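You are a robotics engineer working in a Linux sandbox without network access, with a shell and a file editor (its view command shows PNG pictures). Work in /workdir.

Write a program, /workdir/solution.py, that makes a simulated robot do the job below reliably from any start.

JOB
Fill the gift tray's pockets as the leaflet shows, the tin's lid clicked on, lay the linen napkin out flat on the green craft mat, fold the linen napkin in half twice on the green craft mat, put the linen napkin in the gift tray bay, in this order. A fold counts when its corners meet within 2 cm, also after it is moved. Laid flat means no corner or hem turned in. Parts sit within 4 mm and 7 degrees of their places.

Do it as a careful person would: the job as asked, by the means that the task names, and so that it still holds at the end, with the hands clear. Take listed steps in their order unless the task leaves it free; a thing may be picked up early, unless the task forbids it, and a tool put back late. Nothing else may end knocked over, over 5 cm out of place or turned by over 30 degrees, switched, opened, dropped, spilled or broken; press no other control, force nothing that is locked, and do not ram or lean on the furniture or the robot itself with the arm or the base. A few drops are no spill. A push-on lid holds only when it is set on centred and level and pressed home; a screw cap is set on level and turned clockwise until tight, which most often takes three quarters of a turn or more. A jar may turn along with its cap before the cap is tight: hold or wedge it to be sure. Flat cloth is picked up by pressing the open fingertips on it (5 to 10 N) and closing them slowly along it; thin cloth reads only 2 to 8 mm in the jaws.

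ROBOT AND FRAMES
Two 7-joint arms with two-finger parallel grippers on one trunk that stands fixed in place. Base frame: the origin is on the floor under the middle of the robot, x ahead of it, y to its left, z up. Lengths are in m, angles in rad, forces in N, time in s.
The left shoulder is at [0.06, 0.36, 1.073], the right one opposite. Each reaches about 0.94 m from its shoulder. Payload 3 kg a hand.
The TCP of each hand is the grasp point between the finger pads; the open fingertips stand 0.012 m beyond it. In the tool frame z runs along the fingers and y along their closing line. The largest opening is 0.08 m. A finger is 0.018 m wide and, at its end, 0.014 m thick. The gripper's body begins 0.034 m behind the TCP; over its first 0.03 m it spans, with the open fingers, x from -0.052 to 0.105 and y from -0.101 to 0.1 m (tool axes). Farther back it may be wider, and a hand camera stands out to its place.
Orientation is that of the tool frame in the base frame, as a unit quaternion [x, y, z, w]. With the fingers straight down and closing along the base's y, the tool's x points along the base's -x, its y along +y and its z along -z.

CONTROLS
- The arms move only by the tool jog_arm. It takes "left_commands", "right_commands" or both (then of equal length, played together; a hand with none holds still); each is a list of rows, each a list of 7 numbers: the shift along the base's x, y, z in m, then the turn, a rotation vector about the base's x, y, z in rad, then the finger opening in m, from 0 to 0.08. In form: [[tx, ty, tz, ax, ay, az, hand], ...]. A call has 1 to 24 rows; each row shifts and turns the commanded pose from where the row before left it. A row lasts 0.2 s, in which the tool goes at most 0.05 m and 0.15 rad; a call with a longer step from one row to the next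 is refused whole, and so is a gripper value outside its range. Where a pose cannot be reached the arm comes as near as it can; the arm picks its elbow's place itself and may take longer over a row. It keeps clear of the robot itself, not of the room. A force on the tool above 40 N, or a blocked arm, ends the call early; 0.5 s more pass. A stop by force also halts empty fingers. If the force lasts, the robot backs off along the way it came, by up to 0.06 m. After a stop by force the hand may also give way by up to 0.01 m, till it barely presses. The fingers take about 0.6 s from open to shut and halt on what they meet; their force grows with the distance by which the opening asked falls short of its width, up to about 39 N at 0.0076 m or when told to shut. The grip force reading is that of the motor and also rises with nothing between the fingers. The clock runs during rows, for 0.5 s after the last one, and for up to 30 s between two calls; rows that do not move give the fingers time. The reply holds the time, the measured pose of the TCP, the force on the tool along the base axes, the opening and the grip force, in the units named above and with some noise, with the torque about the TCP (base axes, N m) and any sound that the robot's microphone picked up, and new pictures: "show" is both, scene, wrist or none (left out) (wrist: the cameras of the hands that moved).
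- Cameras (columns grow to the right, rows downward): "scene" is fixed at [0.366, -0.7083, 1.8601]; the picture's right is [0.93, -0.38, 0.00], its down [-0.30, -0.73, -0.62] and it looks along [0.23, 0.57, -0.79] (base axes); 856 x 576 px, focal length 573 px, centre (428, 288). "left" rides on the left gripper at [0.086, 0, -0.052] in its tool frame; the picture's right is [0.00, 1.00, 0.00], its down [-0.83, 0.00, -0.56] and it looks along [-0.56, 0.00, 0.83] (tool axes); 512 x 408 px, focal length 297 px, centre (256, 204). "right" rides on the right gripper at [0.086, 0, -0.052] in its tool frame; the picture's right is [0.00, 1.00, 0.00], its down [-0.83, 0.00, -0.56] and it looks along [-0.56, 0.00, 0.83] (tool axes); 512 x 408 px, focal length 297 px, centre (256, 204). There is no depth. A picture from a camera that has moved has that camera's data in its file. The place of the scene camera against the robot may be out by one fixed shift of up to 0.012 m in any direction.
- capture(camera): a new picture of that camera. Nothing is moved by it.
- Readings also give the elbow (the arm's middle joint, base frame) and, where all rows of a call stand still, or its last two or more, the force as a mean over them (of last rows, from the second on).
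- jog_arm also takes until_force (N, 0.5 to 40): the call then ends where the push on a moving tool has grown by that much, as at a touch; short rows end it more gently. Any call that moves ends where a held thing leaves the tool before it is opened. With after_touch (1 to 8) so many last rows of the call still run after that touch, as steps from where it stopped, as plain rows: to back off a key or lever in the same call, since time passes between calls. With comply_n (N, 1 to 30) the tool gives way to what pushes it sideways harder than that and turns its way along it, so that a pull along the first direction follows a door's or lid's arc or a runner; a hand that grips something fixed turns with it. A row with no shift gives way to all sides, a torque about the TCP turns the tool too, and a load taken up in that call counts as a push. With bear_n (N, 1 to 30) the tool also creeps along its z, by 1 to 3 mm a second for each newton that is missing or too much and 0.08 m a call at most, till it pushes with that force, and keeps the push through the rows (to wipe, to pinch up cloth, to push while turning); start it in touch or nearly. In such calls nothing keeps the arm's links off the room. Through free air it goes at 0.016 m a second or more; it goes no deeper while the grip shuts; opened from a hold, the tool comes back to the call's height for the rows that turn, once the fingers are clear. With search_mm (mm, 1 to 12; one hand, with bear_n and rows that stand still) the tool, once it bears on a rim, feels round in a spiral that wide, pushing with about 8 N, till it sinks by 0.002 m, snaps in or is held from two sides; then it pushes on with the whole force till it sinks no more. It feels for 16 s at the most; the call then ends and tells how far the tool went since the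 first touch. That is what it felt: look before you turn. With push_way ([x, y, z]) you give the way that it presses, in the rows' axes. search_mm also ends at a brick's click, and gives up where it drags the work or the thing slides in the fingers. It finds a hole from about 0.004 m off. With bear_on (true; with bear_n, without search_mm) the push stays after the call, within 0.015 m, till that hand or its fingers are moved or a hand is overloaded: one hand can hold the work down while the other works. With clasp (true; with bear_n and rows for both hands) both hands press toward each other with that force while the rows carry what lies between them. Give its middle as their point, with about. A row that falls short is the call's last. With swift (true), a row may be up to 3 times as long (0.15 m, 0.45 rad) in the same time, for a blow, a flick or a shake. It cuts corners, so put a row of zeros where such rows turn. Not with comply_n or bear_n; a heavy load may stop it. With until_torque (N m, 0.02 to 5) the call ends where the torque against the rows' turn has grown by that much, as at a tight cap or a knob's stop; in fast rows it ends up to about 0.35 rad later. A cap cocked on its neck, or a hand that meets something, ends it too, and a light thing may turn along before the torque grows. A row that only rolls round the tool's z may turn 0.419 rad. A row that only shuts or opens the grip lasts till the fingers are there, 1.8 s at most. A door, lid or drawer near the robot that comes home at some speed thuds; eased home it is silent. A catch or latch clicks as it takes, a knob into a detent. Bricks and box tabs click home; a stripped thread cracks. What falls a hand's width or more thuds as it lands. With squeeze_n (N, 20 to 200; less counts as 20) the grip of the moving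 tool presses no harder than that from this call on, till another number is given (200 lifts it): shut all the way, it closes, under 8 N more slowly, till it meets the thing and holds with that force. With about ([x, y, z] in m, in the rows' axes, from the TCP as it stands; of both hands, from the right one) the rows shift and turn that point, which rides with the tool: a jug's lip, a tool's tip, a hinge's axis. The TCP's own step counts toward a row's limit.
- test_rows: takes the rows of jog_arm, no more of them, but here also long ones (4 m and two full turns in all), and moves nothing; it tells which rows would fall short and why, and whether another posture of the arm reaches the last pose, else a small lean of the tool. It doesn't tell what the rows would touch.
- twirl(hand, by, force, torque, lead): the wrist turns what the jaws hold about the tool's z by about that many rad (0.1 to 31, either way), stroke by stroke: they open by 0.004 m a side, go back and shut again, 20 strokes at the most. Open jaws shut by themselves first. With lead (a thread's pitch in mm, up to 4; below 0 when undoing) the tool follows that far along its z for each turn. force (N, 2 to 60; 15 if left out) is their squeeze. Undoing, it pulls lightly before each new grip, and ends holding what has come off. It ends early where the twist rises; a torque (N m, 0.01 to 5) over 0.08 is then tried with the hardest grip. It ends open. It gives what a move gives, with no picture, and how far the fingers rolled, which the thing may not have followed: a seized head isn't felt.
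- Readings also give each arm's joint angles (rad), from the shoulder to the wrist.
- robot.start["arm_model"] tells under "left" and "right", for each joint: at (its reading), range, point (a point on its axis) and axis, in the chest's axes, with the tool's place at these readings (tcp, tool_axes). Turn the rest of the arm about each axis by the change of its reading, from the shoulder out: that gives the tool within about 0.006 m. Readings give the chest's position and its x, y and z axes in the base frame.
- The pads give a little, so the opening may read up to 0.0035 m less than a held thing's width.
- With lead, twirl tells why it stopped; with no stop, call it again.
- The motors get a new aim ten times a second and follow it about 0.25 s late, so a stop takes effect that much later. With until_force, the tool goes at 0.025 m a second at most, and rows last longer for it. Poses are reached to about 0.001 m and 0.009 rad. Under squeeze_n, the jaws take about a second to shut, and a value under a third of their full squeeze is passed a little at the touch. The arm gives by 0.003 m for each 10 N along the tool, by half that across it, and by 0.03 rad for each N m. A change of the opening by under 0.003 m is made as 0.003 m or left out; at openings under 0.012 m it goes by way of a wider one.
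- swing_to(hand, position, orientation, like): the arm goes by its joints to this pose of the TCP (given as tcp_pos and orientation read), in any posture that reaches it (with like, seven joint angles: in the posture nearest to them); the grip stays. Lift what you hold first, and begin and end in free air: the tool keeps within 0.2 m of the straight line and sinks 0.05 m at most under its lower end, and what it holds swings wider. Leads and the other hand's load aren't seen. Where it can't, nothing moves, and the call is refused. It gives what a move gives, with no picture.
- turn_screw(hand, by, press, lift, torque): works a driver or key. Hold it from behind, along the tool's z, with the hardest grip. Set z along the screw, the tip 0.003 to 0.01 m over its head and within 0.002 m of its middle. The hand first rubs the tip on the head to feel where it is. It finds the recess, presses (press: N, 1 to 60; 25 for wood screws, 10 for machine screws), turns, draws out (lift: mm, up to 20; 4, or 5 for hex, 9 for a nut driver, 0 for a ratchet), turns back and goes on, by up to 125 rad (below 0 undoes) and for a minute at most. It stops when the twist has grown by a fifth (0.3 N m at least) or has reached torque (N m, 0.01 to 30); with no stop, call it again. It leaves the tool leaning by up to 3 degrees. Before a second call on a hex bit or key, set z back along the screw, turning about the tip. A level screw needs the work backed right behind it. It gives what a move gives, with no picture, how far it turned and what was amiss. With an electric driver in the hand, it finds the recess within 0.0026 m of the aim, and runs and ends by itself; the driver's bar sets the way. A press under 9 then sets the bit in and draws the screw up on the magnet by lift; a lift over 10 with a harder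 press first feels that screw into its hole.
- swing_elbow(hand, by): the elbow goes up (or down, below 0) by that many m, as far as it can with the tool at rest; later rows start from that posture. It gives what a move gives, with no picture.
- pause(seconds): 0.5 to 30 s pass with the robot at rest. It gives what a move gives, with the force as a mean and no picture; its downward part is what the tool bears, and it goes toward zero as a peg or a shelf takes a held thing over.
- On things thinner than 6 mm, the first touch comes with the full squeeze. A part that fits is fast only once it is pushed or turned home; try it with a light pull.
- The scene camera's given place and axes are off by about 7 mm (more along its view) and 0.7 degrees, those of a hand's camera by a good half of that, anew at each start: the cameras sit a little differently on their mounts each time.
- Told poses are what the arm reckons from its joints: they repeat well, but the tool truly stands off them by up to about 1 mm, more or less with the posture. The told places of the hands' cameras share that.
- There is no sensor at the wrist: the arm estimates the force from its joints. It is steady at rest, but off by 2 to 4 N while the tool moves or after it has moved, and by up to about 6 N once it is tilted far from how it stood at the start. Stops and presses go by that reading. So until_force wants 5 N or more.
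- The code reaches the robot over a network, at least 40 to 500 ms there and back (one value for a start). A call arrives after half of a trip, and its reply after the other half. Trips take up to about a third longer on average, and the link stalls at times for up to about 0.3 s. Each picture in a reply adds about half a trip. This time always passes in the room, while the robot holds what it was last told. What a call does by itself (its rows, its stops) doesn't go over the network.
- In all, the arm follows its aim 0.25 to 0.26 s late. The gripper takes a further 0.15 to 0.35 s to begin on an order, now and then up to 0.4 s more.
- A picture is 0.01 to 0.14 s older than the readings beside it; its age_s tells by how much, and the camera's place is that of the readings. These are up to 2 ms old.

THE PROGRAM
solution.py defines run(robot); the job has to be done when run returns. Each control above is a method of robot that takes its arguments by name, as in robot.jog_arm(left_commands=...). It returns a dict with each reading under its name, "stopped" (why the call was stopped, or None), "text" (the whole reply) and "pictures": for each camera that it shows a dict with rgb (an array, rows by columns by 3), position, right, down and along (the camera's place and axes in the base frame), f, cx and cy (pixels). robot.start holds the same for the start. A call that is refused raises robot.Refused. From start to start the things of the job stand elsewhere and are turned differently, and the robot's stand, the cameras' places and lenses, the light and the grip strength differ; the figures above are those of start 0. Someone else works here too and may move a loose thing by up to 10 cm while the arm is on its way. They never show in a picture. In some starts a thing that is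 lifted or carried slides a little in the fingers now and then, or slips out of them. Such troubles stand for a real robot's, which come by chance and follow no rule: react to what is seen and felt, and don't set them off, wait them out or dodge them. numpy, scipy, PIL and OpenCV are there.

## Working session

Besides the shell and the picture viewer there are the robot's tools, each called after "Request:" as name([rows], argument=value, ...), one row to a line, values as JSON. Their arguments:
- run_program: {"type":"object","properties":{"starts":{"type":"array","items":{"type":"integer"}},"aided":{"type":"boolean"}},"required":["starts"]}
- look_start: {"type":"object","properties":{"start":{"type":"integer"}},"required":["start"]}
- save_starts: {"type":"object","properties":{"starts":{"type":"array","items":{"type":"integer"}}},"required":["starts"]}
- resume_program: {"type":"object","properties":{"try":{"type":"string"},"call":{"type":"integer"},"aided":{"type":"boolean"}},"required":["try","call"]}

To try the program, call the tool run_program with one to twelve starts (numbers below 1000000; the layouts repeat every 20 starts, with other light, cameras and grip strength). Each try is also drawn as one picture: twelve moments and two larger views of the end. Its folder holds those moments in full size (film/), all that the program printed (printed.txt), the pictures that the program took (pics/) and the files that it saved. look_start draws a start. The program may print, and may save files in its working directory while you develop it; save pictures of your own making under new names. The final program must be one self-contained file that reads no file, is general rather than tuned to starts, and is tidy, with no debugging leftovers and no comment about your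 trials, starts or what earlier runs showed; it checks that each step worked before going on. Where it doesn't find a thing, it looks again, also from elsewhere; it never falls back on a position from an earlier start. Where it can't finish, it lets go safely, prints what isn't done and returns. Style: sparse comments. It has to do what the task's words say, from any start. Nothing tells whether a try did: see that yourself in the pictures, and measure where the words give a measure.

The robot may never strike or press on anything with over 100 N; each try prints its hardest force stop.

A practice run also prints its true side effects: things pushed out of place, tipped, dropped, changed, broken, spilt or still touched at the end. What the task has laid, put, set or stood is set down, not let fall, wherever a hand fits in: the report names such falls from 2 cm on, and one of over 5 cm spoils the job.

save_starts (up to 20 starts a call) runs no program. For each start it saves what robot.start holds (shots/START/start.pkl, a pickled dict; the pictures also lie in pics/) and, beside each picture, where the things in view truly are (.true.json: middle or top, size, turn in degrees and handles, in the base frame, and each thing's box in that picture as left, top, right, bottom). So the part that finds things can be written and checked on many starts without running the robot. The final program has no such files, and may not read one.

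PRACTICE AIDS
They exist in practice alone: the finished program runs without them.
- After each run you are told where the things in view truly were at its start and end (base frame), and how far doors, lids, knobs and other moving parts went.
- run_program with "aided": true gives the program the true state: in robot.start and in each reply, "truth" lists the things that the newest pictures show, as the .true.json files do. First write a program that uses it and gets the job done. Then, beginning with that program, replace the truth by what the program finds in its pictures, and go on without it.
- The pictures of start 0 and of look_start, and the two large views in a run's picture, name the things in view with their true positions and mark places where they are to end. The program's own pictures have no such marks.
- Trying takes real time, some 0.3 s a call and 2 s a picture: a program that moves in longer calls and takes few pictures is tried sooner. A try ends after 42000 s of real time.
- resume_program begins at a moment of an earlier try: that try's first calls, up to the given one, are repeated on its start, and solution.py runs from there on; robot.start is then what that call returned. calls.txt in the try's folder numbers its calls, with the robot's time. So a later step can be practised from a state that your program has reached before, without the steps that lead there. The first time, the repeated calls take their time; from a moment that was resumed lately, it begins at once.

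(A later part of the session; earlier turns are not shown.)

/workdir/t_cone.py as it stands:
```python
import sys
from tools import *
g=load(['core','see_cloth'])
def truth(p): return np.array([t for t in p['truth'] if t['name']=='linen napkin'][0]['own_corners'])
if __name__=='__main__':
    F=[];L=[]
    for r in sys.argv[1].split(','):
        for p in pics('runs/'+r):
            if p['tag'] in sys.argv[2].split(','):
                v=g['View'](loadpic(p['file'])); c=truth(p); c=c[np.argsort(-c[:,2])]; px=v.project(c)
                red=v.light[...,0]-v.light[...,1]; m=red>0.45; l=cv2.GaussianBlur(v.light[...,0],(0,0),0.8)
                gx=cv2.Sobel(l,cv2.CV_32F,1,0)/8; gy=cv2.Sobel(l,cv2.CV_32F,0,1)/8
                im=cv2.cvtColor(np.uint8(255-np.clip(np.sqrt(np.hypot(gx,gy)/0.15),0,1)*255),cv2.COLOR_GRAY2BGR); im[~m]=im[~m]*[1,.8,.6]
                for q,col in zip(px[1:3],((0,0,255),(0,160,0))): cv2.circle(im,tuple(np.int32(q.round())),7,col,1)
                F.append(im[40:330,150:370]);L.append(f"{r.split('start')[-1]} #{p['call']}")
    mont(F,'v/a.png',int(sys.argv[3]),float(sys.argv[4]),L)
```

View /workdir/v/a.png

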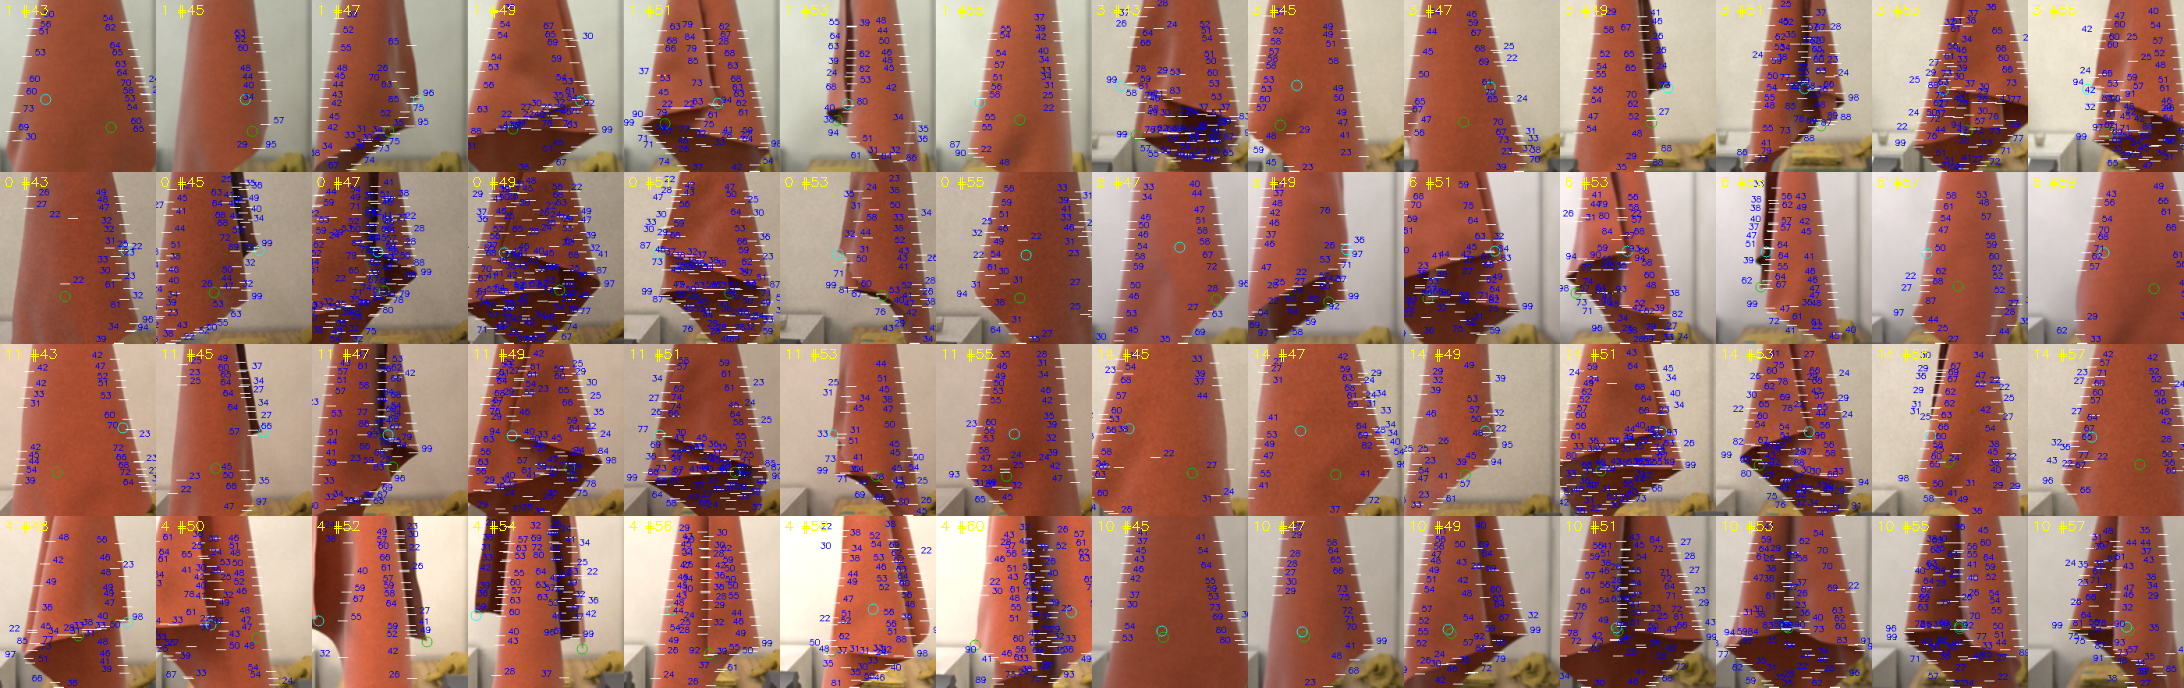

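```bash
cd /workdir; ls; ls src; cat b.sh; wc -l src/*.py; cat src/core.py
```

```text
__pycache__
an1.py
an2.py
an3.py
an4.py
an5.py
b.sh
kin.py
lg.sh
mock.py
mockdir
mont.py
pics
runs
shots
solution.py
src
start0
t_col.py
t_col2.py
t_cone.py
t_dbg.py
t_dim.py
t_dim2.py
t_flap.py
t_geo.py
t_out.py
t_p.py
t_see.py
tools.py
v
cloth.py
cloth_old.py
cloth_v2.py
cloth_v3.py
cloth_v4.py
core.py
dbg.py
see_air.py
see_cloth.py
see_cloth_v4.py
see_tray.py
tray.py
x0.py
x1.py
x10.py
x11.py
x12.py
x13.py
x14.py
x15.py
x16.py
x17.py
x18.py
x19.py
x2.py
x20.py
x21.py
x3.py
x4.py
x5.py
x6.py
x7.py
x8.py
x9.py
xc.py
xlib.py
xlib2.py
xlib3.py
#!/bin/bash
cd /workdir/src; cat core.py see_cloth.py see_tray.py tray.py cloth.py dbg.py xlib3.py $1.py > ../solution.py; python3 -m py_compile ../solution.py
   471 src/cloth.py
   291 src/cloth_old.py
   383 src/cloth_v2.py
   436 src/cloth_v3.py
   471 src/cloth_v4.py
   271 src/core.py
    49 src/dbg.py
    66 src/see_air.py
   147 src/see_cloth.py
   147 src/see_cloth_v4.py
   195 src/see_tray.py
   271 src/tray.py
    46 src/x0.py
    23 src/x1.py
    64 src/x10.py
    25 src/x11.py
    23 src/x12.py
    51 src/x13.py
    13 src/x14.py
    21 src/x15.py
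    16 src/x16.py
    70 src/x17.py
    30 src/x18.py
    12 src/x19.py
    49 src/x2.py
     4 src/x20.py
    77 src/x21.py
   105 src/x3.py
    34 src/x4.py
    25 src/x5.py
     7 src/x6.py
    57 src/x7.py
    44 src/x8.py
    37 src/x9.py
    52 src/xc.py
    61 src/xlib.py
    92 src/xlib2.py
    25 src/xlib3.py
  4261 total
"""Packs the gift tray, then lays out, folds and stows the napkin."""
import itertools

import cv2
import numpy as np
from scipy import ndimage
from scipy.optimize import least_squares
from scipy.spatial.transform import Rotation as Rot

HANDS = ("left", "right")
BENCH = 0.74
TIPS = 0.012
OPEN = 0.08
SQUARE = np.pi / 2
DOWN = Rot.from_quat([0, 1, 0, 0])
UP = np.array([0.0, 0.0, 1.0])
CAMERA_AT = np.array([0.086, 0.0, -0.052])
SHOULDER = {"left": np.array([0.06, 0.36, 1.073]), "right": np.array([0.06, -0.36, 1.073])}
norm = np.linalg.norm


class Trouble(Exception):
    """A step did not work."""


# ---------------------------------------------------------------- geometry

def unit(v):
    v = np.asarray(v, float)
    return v / max(norm(v), 1e-12)


def heading(angle):
    return np.array([np.cos(angle), np.sin(angle)])


def bearing(v):
    return float(np.arctan2(v[1], v[0]))


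def across(v):
    return np.array([-v[1], v[0]])


def wrap(angle, period=2 * np.pi):
    return (angle + period / 2) % period - period / 2


def at(xy, z):
    return np.array([xy[0], xy[1], z], float)


def upright(yaw=0.0, lean=0.0):
    """Fingers down, the camera behind the heading yaw, fingertips swung ahead by lean."""
    return Rot.from_euler("z", yaw) * Rot.from_euler("y", -lean) * DOWN


def radial(hand, xy):
    return bearing(np.asarray(xy)[:2] - SHOULDER[hand][:2])


def stretch(hand, pos, rot):
    """Distance from the shoulder to the wrist."""
    z = rot.apply(UP)
    v = np.asarray(pos) - 0.207 * z - SHOULDER[hand]
    axial = v @ z
    return float(np.hypot(axial, norm(v - axial * z) - 0.088))


def wrist_room(hand, xy, yaw):
    """Angle left to the nearer stop of the last joint; yaw is not wrapped."""
    turn = (yaw - radial(hand, xy)) * (1 if hand == "left" else -1)
    return min(2.07 - turn, turn + 3.64)


def reaching(hand, pos, wanted):
    """The orientation nearest to the wanted one that the arm reaches comfortably."""
    side = at(across(heading(radial(hand, pos))), 0.0)
    tried = []
    for lean in sorted(np.radians(np.arange(-30, 76, 2)), key=abs):
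        tried.append(Rot.from_rotvec(-lean * side) * wanted)
        if 0.27 <= stretch(hand, pos, tried[-1]) <= 0.69:
            return tried[-1]
    return min(tried, key=lambda rot: abs(stretch(hand, pos, rot) - 0.5))


def in_reach(hand, pos):
    return stretch(hand, pos, reaching(hand, pos, DOWN)) <= 0.692


def easy_yaw(hand, xy, yaw, period=np.pi, turn=0.0):
    """The equivalent yaw that suits the wrist best, also after a further turn."""
    return min((yaw + k * period for k in range(-4, 5)), key=lambda y: abs(y + turn / 2 - radial(hand, xy))
               + 30 * max(0.0, 0.3 - min(wrist_room(hand, xy, y), wrist_room(hand, xy, y + turn))))


class View:
    """A picture with the pose of its camera."""

    def __init__(self, picture, mount=None, opening=OPEN):
        self.rgb = np.asarray(picture["rgb"])
        self.light = np.log(cv2.GaussianBlur(self.rgb.astype(np.float32), (0, 0), 0.7) + 4)
        self.told = np.array(picture["position"], float), Rot.from_matrix(
            np.array([picture["right"], picture["down"], picture["along"]], float).T).as_matrix()
        self.f, self.centre = picture["f"], np.array([picture["cx"], picture["cy"]]) - 0.5
        self.size = self.rgb.shape[1::-1]
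        self.opening, self.clear = opening, self.unhidden(opening)
        self.correct(np.zeros(6) if mount is None else mount)

    def unhidden(self, opening):
        """One where neither the hand's own fingers nor the picture's border are near."""
        mask = np.zeros(self.size[::-1], np.uint8)
        mask[3:-3, 3:-3] = 1
        axes = np.array([[0, 1, 0], [-0.829, 0, -0.559], [-0.559, 0, 0.829]])
        for side in (-1, 1):
            box = np.array([[x, side * (opening / 2 + y), z] for x in (-0.013, 0.013) for y, z in
                            ((-0.002, 0.014), (0.018, 0.014), (-0.002, -0.034), (0.036, -0.034))])
            q = (box - CAMERA_AT) @ axes.T
            cv2.fillConvexPoly(mask, cv2.convexHull(np.int32(q[:, :2] / q[:, 2:] * self.f + self.centre)), 0)
        return np.float32(mask)

    def correct(self, mount):
        pos, axes = self.told
        self.pos = pos + axes @ mount[:3]
        self.axes = axes @ Rot.from_rotvec(mount[3:]).as_matrix()

    def project(self, points):
        q = (np.asarray(points, float) - self.pos) @ self.axes
        return q[..., :2] / np.maximum(q[..., 2:], 1e-4) * self.f + self.centre

    def ray(self, pixels):
        q = (np.asarray(pixels, float) - self.centre) / self.f
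        return np.concatenate([q, np.ones_like(q[..., :1])], -1) @ self.axes.T

    def on_plane(self, pixels, z):
        d = self.ray(pixels)
        return self.pos + d * (z - self.pos[2]) / np.minimum(d[..., 2:], -1e-6)

    def sample(self, image, pixels):
        p = np.asarray(pixels, np.float32)
        grid = p.reshape(-1, p.shape[-2], 2)
        out = cv2.remap(image, grid[..., 0], grid[..., 1], cv2.INTER_LINEAR, borderValue=0)
        return out.reshape(p.shape[:-1] + image.shape[2:])


class Chart:
    """A level raster over the bench: columns run along x, rows along y."""

    def __init__(self, middle, half, step):
        self.step = step
        self.origin = np.asarray(middle, float)[:2] - half
        n = np.round(2 * np.broadcast_to(half, 2) / step).astype(int) + 1
        self.xy = self.origin + step * np.stack(np.meshgrid(np.arange(n[0]), np.arange(n[1])), -1)

    def draw(self, view, image, z):
        points = np.concatenate([self.xy, np.full(self.xy.shape[:2] + (1,), z)], -1)
        return view.sample(image, view.project(points))

    def world(self, cells):
        return self.origin + self.step * np.asarray(cells, float)

    def cell(self, xy):
        return (np.asarray(xy, float) - self.origin) / self.step


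# ---------------------------------------------------------------- the robot

class Rig:
    """Both arms, moved through absolute poses."""

    def __init__(self, robot):
        self.robot = robot
        self.state = dict(robot.start)
        self.grip = {h: OPEN for h in HANDS}
        self.mount = {h: np.zeros(6) for h in HANDS}
        self.heard = ""
        dbg_init(self)  #DBG
        self.aim = {h: (self.pos(h), self.rot(h)) for h in HANDS}

    def call(self, control, **arguments):
        reply = getattr(self.robot, control)(**arguments)
        self.state.update(reply)
        self.heard += "".join(line for line in reply["text"].lower().splitlines() if "sound" in line or "heard" in line)
        dbg_call(self, control, arguments, reply)  #DBG
        return reply

    def pos(self, hand):
        return np.array(self.state[hand + "_tcp_pos"], float)

    def rot(self, hand):
        return Rot.from_quat(self.state[hand + "_orientation"])

    def force(self, hand):
        return np.array(self.state[hand + "_contact_force"], float)

    def width(self, hand):
        return float(self.state[hand + "_grip_width"])

    def joints(self, hand):
        return np.array(self.state[hand + "_joint angles"], float)

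    def yaw(self, hand):
        """The hand's yaw, unwrapped the way its last joint stands."""
        y = self.rot(hand).apply([0, 1, 0])
        rough = radial(hand, self.pos(hand)) + self.joints(hand)[6] * (1 if hand == "left" else -1)
        return rough + wrap(bearing(y) - np.pi / 2 - rough)

    def look(self, hand):
        return View(self.call("capture", camera=hand)["pictures"][hand], self.mount[hand], self.width(hand))

    def play(self, rows, **options):
        """Sends rows in as many calls as needed; returns why they stopped, or None."""
        for first in range(0, len(next(iter(rows.values()))), 24):
            batch = {h: np.array(r[first:first + 24], float) for h, r in rows.items()}
            stopped = self.call("jog_arm", **{h + "_commands": r.tolist() for h, r in batch.items()}, **options)["stopped"]
            for h, r in batch.items():
                pos, rot = self.aim[h]
                for row in r:
                    pos, rot = pos + row[:3], Rot.from_rotvec(row[3:6]) * rot
                self.aim[h] = pos, rot
                if not stopped and (norm(pos - self.pos(h)) > 0.014 or (rot * self.rot(h).inv()).magnitude() > 0.12):
                    stopped = "fell short"
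                    log("FELL SHORT", h, pos)  #DBG
            if stopped:
                self.aim.update({h: (self.pos(h), self.rot(h)) for h in rows})
                return stopped
        return None

    def settle(self, *hands):
        """At rest in free air, the measured pose is the commanded one."""
        self.aim.update({h: (self.pos(h), self.rot(h)) for h in hands})

    def travel(self, *stations, pace=0.048, **options):
        """Each station maps hands to (position, orientation, opening); None keeps a value."""
        hands = [h for h in HANDS if any(h in s for s in stations)]
        now = dict(self.aim)
        rows = {h: [] for h in hands}
        for station in stations:
            steps = {}
            for h in hands:
                pos, rot, grip = (*station.get(h, ()), None, None, None)[:3]
                pos = now[h][0] if pos is None else np.asarray(pos, float)
                rot = now[h][1] if rot is None else rot
                if grip is not None:
                    self.grip[h] = float(np.clip(grip, 0.0, OPEN))
                steps[h] = np.r_[pos - now[h][0], (rot * now[h][1].inv()).as_rotvec()]
                now[h] = pos, rot
            need = max(max(norm(s[:3]) / station.get("pace", pace), norm(s[3:]) / 0.145) for s in steps.values())
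            n = max(int(np.ceil(need)), station.get("rows", 1))
            for h in hands:
                rows[h] += [np.r_[steps[h] / n, self.grip[h]]] * n
        return self.play(rows, **options)

    def route(self, hand, pos, yaw, lean=None, grip=None):
        """Stations of a straight move in which the wrist turns the way its joint allows."""
        start, pos, yaw0 = self.pos(hand), np.asarray(pos, float), self.yaw(hand)
        goal = reaching(hand, pos, upright(yaw)) if lean is None else upright(yaw, lean)
        tilt0 = (upright(yaw0).inv() * self.rot(hand)).as_rotvec()
        tilt1 = (upright(yaw).inv() * goal).as_rotvec()
        n = int(np.ceil(abs(yaw - yaw0) / 1.4)) or 1
        return [{hand: (start + t * (pos - start),
                        upright(yaw0 + t * (yaw - yaw0)) * Rot.from_rotvec(tilt0 + t * (tilt1 - tilt0)), grip)}
                for t in np.arange(1, n + 1) / n]

    def go(self, hand, pos=None, rot=None, grip=None, **options):
        return self.travel({hand: (pos, rot, grip)}, **options)


def viewpoint(camera, yaw, lean):
    """Where the TCP is when the hand's camera is at this place."""
    return np.asarray(camera, float) - upright(yaw, lean).apply(CAMERA_AT)
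```

```bash
cd /workdir; cat src/see_air.py; cat src/x21.py; cat t_flap.py
```

```text
# ---------------------------------------------------------------- seeing the napkin hang

class Screen:
    """A view redrawn on an upright plane that faces the camera; columns run to the right, rows downward."""
    STEP = 0.001

    def __init__(self, view, top, depth):
        self.view, self.top = view, np.asarray(top, float)
        self.way = bearing(self.top - view.pos)
        self.axes = np.array([at(-across(heading(self.way)), 0), -UP])
        self.half = int(0.15 / self.STEP)
        pixels = view.project(self.world(np.stack(np.meshgrid(np.arange(2 * self.half + 1), np.arange(depth / self.STEP)), -1)))
        self.light, self.clear = view.sample(view.light, pixels), view.sample(view.clear, pixels) > 0.99
        red = cv2.GaussianBlur(self.light[..., 0] - self.light[..., 1], (0, 0), 1)
        wall = np.median(view.light[:200, :, 0] - view.light[:200, :, 1])
        sure = biggest(ndimage.binary_opening(self.clear & (red > min(wall, 0.12) + 0.42), iterations=2))
        self.cloth = biggest(self.clear & (red > min(wall, 0.12) + 0.27) & grown(sure, 8), sure)

    def world(self, cells):
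        return self.top + (np.asarray(cells, float) - [self.half, 0]) * self.STEP @ self.axes

    def cell(self, point):
        ray, normal = point - self.view.pos, at(heading(self.way), 0)
        point = self.view.pos + ray * ((self.top - self.view.pos) @ normal) / (ray @ normal)
        return self.axes @ (point - self.top) / self.STEP + [self.half, 0]

    def lowest(self):
        """The lowest point of the cloth and the cloth's width 2.5 cm above it, or None."""
        rows, columns = np.nonzero(self.cloth)
        if len(rows) < 1000:
            return None
        tip = np.array([columns[rows >= rows.max() - 1].mean(), rows.max()])
        return self.world(tip), self.STEP * np.sum((rows == rows.max() - 25) & (np.abs(columns - tip[0]) < 50))

    def ridge(self, slope, angle, near, far):
        """For each cell, how much of an edge runs from it in that direction."""
        way = heading(angle)
        edge = np.clip(np.abs(slope @ across(way)) - 0.7 * np.abs(slope @ way) - 0.004, 0, 0.03) / 0.03
        kernel = np.zeros((2 * far + 1,) * 2, np.float32)
        cv2.line(kernel, *(tuple(np.int32(np.round(far + way * d)).tolist()) for d in (near, far)), 1.0)
        return cv2.filter2D(np.float32(edge), -1, kernel / kernel.sum(), borderType=cv2.BORDER_CONSTANT)

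    def flaps(self):
        """Places where a hanging hem meets a level one, highest first, with the side on which the flap lies and its depth in the outline."""
        shade = cv2.GaussianBlur(self.light[..., 1], (0, 0), 0.8)
        slope = np.stack(np.gradient(shade)[::-1], -1) * (grown(self.cloth, 3) & ~grown(~self.clear, 3))[..., None]
        hanging = np.max([self.ridge(slope, a, 3, 36) - 0.3 * self.ridge(slope, a + np.pi, 4, 9)
                          for a in np.radians(np.arange(-115, -64, 3))], 0)
        inside, found = ndimage.distance_transform_edt(ndimage.binary_fill_holes(self.cloth)) * self.STEP, []
        for side in (-1, 1):
            level = np.max([self.ridge(slope, a, 3, 15) - 0.8 * self.ridge(slope, a + np.pi, 3, 8)
                            for a in SQUARE - side * np.radians(np.arange(48, 115, 6))], 0)
            score = cv2.GaussianBlur(np.float32(np.clip(level, 0, 1) * np.sqrt(np.clip(hanging, 0, 1))), (0, 0), 1.2)
            for row, column in np.argwhere((score == ndimage.maximum_filter(score, 15)) & (score > 0.22)):
                found.append((self.world([column, row]), side, inside[row, column], score[row, column]))
        return sorted(found, key=lambda f: -f[0][2])


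def crossing(screens, points, weights=None):
    """The point nearest to the rays through points on the screens, and the worst miss."""
    rays = [(s.view.pos, np.eye(3) - np.outer(*[unit(p - s.view.pos)] * 2)) for s, p in zip(screens, points)]
    weights = np.ones(len(rays)) if weights is None else weights
    point = np.linalg.solve(sum(w * m for w, (_, m) in zip(weights, rays)), sum(w * m @ eye for w, (eye, m) in zip(weights, rays)))
    return point, max(norm(m @ (point - eye)) for eye, m in rays)
SIGN = {'left': 1, 'right': -1}
OTHER = {'left': 'right', 'right': 'left'}
def aslant(hand, pitch):
    return upright(SIGN[hand] * SQUARE + (hand == 'right') * np.radians(np.clip(-pitch - 10, 0, 40) / 2), -np.radians(90 + pitch))
VAR = {}
for i, k in enumerate([3, 13, 0, 10, 8, 5, 1, 9, 14, 4, 11, 6]):
    VAR[k] = dict(p=['top', 'end'][i % 2], depth=[0.012, 0.018, 0.025][i % 3], sq=[200, 20][(i // 2) % 2])
def top_grab(nap, shape):
    rig = nap.rig; xy = shape.centre
    yaw = easy_yaw('left', xy, 0.0); st = stance('left', xy, yaw)
    nap.move(*rig.route('left', st[0] + UP * 0.1, yaw, st[2], 0.04))
    for z in (0.045, 0.03, 0.015, 0.004):
        rig.travel({'left': (st[0] + UP * z, None, 0.04), 'pace': 0.015}, {'left': (None, None, 0.0)}, squeeze_n=V['sq'])
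        log('top', z, rig.width('left'))
        if nap.holds('left'): print('top', z, rig.width('left'), end=' '); return
        rig.go('left', grip=0.04)
    raise Trouble('no grab')
def ready(nap, hand, S, z):
    rig = nap.rig; s = SIGN[hand]; p = at(S + [0, s * 0.24], z)
    if abs(rig.rot(hand).apply([0, 1, 0])[0]) < 0.8:
        nap.move(*rig.route(hand, at(S + [0, s * 0.36], 1.1), s * 1.3, np.radians(-20), 0.05))
    nap.move({hand: (at(S + [0, s * 0.28], max(z, 1.05)), aslant(hand, -10), 0.05)}, {hand: (p, aslant(hand, 34))})
def take(nap, hand, tip, way, opening=0.05):
    rig = nap.rig; s = SIGN[hand]; goal = tip + way * V['depth']; z = aslant(hand, 34).apply(UP)
    nap.move({hand: (goal - z * 0.06 - UP * 0.01, None, opening)}, pace=0.03); rig.look(hand)
    c = own(); tip = c[np.argmin(norm(c - tip, axis=1))]; goal = tip + way * V['depth']
    nap.move({hand: (goal,)}, pace=0.015); rig.look(hand)
    rig.travel({hand: (None, None, 0.0)}, squeeze_n=V['sq']); rig.look(hand)
    c = own(); print('w%.4f' % rig.width(hand), 'd%d' % (1000 * norm(c - rig.pos(hand), axis=1).min()), end=' ')
def level(nap, hand, S, z, apart, pitch):
    rig = nap.rig; o = OTHER[hand]; s = SIGN[hand]; a, b = rig.pos(hand), rig.pos(o); mid = (a + b) / 2; r0 = norm(a - b) / 2; st = []
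    r1 = rig.rot(o); w = (aslant(o, pitch) * r1.inv()).as_rotvec(); d0 = unit(a - b)
    for t in np.arange(1, 9) / 8:
        d = unit(d0 * np.cos(SQUARE * t) + np.array([0, s, 0]) * np.sin(SQUARE * t)); r = r0 + (apart / 2 - r0) * t; m = mid + (at(S, z) - mid) * t
        st.append({hand: (m + d * r, aslant(hand, 34 + (pitch - 34) * t)), o: (m - d * r, Rot.from_rotvec(w * t) * r1)})
    nap.move(*st, pace=0.03)
def swap(nap, hand, S, top, pitch):
    rig = nap.rig; o = OTHER[hand]
    level(nap, hand, S, 1.33, 0.22, -50); rig.look(hand); rig.look(o)
    nap.move({o: (None, None, 0.05), 'rows': 2}, {o: (at(S + [0, SIGN[o] * 0.24], 1.3),)})
    nap.move({hand: (at(S, top), aslant(hand, pitch))}, pace=0.025)
def hang(nap, hand):
    c = own(); p = nap.rig.pos(hand); print('h', np.int32(np.sort(p[2] - c[:, 2]) * 1000).tolist(), end=' ')
    return c[np.argmin(c[:, 2])]
@guarded
def run(robot):
    V.update(VAR[which(robot)]); log(V); print(list(V.values())[-3:], end=' '); rig, nap = begin(robot)
    S = np.array([0.48, float(np.clip(nap.mat.centre[1] - 0.2, 0.12, 0.17))])
    tag('o'); shape = nap.survey(nap.mat.world([0.09, -0.41]))
    tag('P')
    if V['p'] == 'top': top_grab(nap, shape)
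    else: nap.pinch(nap.loose_end(shape), above=0.08)
    nap.move({'left': (at(rig.pos('left')[:2] + [-0.03, 0.03], 1.15),)}, pace=0.035)
    nap.move(*rig.route('left', at(S, 1.36), SQUARE, np.radians(-35)), pace=0.035)
    tag('A'); ready(nap, 'right', S, 1.03); rig.look('right'); tip = hang(nap, 'left')
    nap.move({'left': (rig.pos('left') + UP * (1.02 - tip[2]),)}, {'rows': 4}, pace=0.02)
    nap.move({'right': (rig.pos('right') + [0.1, 0.04, 0],)}); rig.look('right'); c = own()
    take(nap, 'right', c[np.argmin(c[:, 2])], UP)
    swap(nap, 'right', S, 1.43, -30)
    tag('C'); ready(nap, 'left', S, 1.0); rig.look('left'); tip = hang(nap, 'right')
    nap.move({'left': (rig.pos('left') + [0.1, -0.04, 0],)}); rig.look('left'); c = own()
    take(nap, 'left', c[np.argmin(c[:, 2])], UP)
    swap(nap, 'left', S, 1.36, -90)
    tag('B'); ready(nap, 'right', S, 1.05); rig.look('right'); hang(nap, 'left'); seen = []
    for yaw in (45, 0, -45, -90, -135, -180):
        nap.move({'left': (None, upright(np.radians(yaw)))}, {'rows': 4}); rig.look('right'); c = own(); log('cone', yaw, (c - rig.pos('left')) * 1000)
    c = own(); order = np.argsort(c[:, 2]); axis = (rig.pos('left')[:2] + c[order[0], :2]) / 2
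    i = max(order[1:3], key=lambda i: norm(c[i, :2] - axis)); yaw = -np.pi + wrap(-SQUARE - bearing(c[i, :2] - axis) - np.pi) + np.pi
    yaw = yaw if yaw < np.radians(92) else (np.radians(92) if yaw < np.radians(135) else -np.pi)
    print('r', [int(1000 * norm(c[j, :2] - axis)) for j in order[1:3]], 'yaw%d' % np.degrees(yaw), end=' ')
    nap.move(*rig.route('left', rig.pos('left'), yaw, 0.0), {'rows': 5}); tag('B2'); rig.look('right')
    take(nap, 'right', own()[i], unit([0, 1, 1]), 0.03)
    tag('lay'); nap.move(*rig.route('left', rig.pos('left'), SQUARE, 0.0))
    level(nap, 'right', S + [0, 0.03], 1.2, 0.29, -70); rig.look('left'); rig.look('right')
    hold = Hold(rig, 0.335 - 1.4 * V['depth'], lean=np.radians(-15)); hold.yaws = {'left': 0.0, 'right': np.radians(-150)}
    nap.lay(hold, nap.place.world([0.012, SIDE / 2]), -heading(nap.mat.yaw), SIDE - 0.01); rig.look('left'); rig.look('right')
    nap.drop(*HANDS); nap.park(); tag('o2'); nap.survey(nap.place.world([0.17, 0.19])); status()
import sys,time
from tools import *
from t_cone import truth
g=load(['core','see_cloth','see_air'])
F=[];L=[]
for r in sys.argv[1].split(','):
    for p in pics('runs/'+r):
        if p['tag'] in sys.argv[2].split(','):
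            v=g['View'](loadpic(p['file']),np.array(p['mount']),p['state'][p['cam']+'_grip_width']); c=truth(p); c=c[np.argsort(-c[:,2])]
            t=time.time(); s=g['Screen'](v,c[0]-[0,0,0.17],0.22); fl=s.flaps(); t=time.time()-t
            im=np.uint8(np.clip(np.exp(s.light)*1.3,0,255))[...,::-1].copy()
            for q,col in zip(c[1:3],((255,255,0),(0,200,0))): cv2.circle(im,tuple(np.int32(s.cell(q).round())),7,col,1)
            for pt,side,ins,sc in fl:
                q=np.int32(s.cell(pt).round()); cv2.line(im,tuple(q),tuple(q+[side*12,0]),(255,255,255),1); cv2.putText(im,'%d'%(sc*100),tuple(q+[-10-side*14,-2]),0,0.35,(255,0,0),1)
            F.append(im[:,50:250]);L.append(f"{r.split('start')[-1]} #{p['call']}")
print(t); mont(F,'v/a.png',int(sys.argv[3]),float(sys.argv[4]),L)
```

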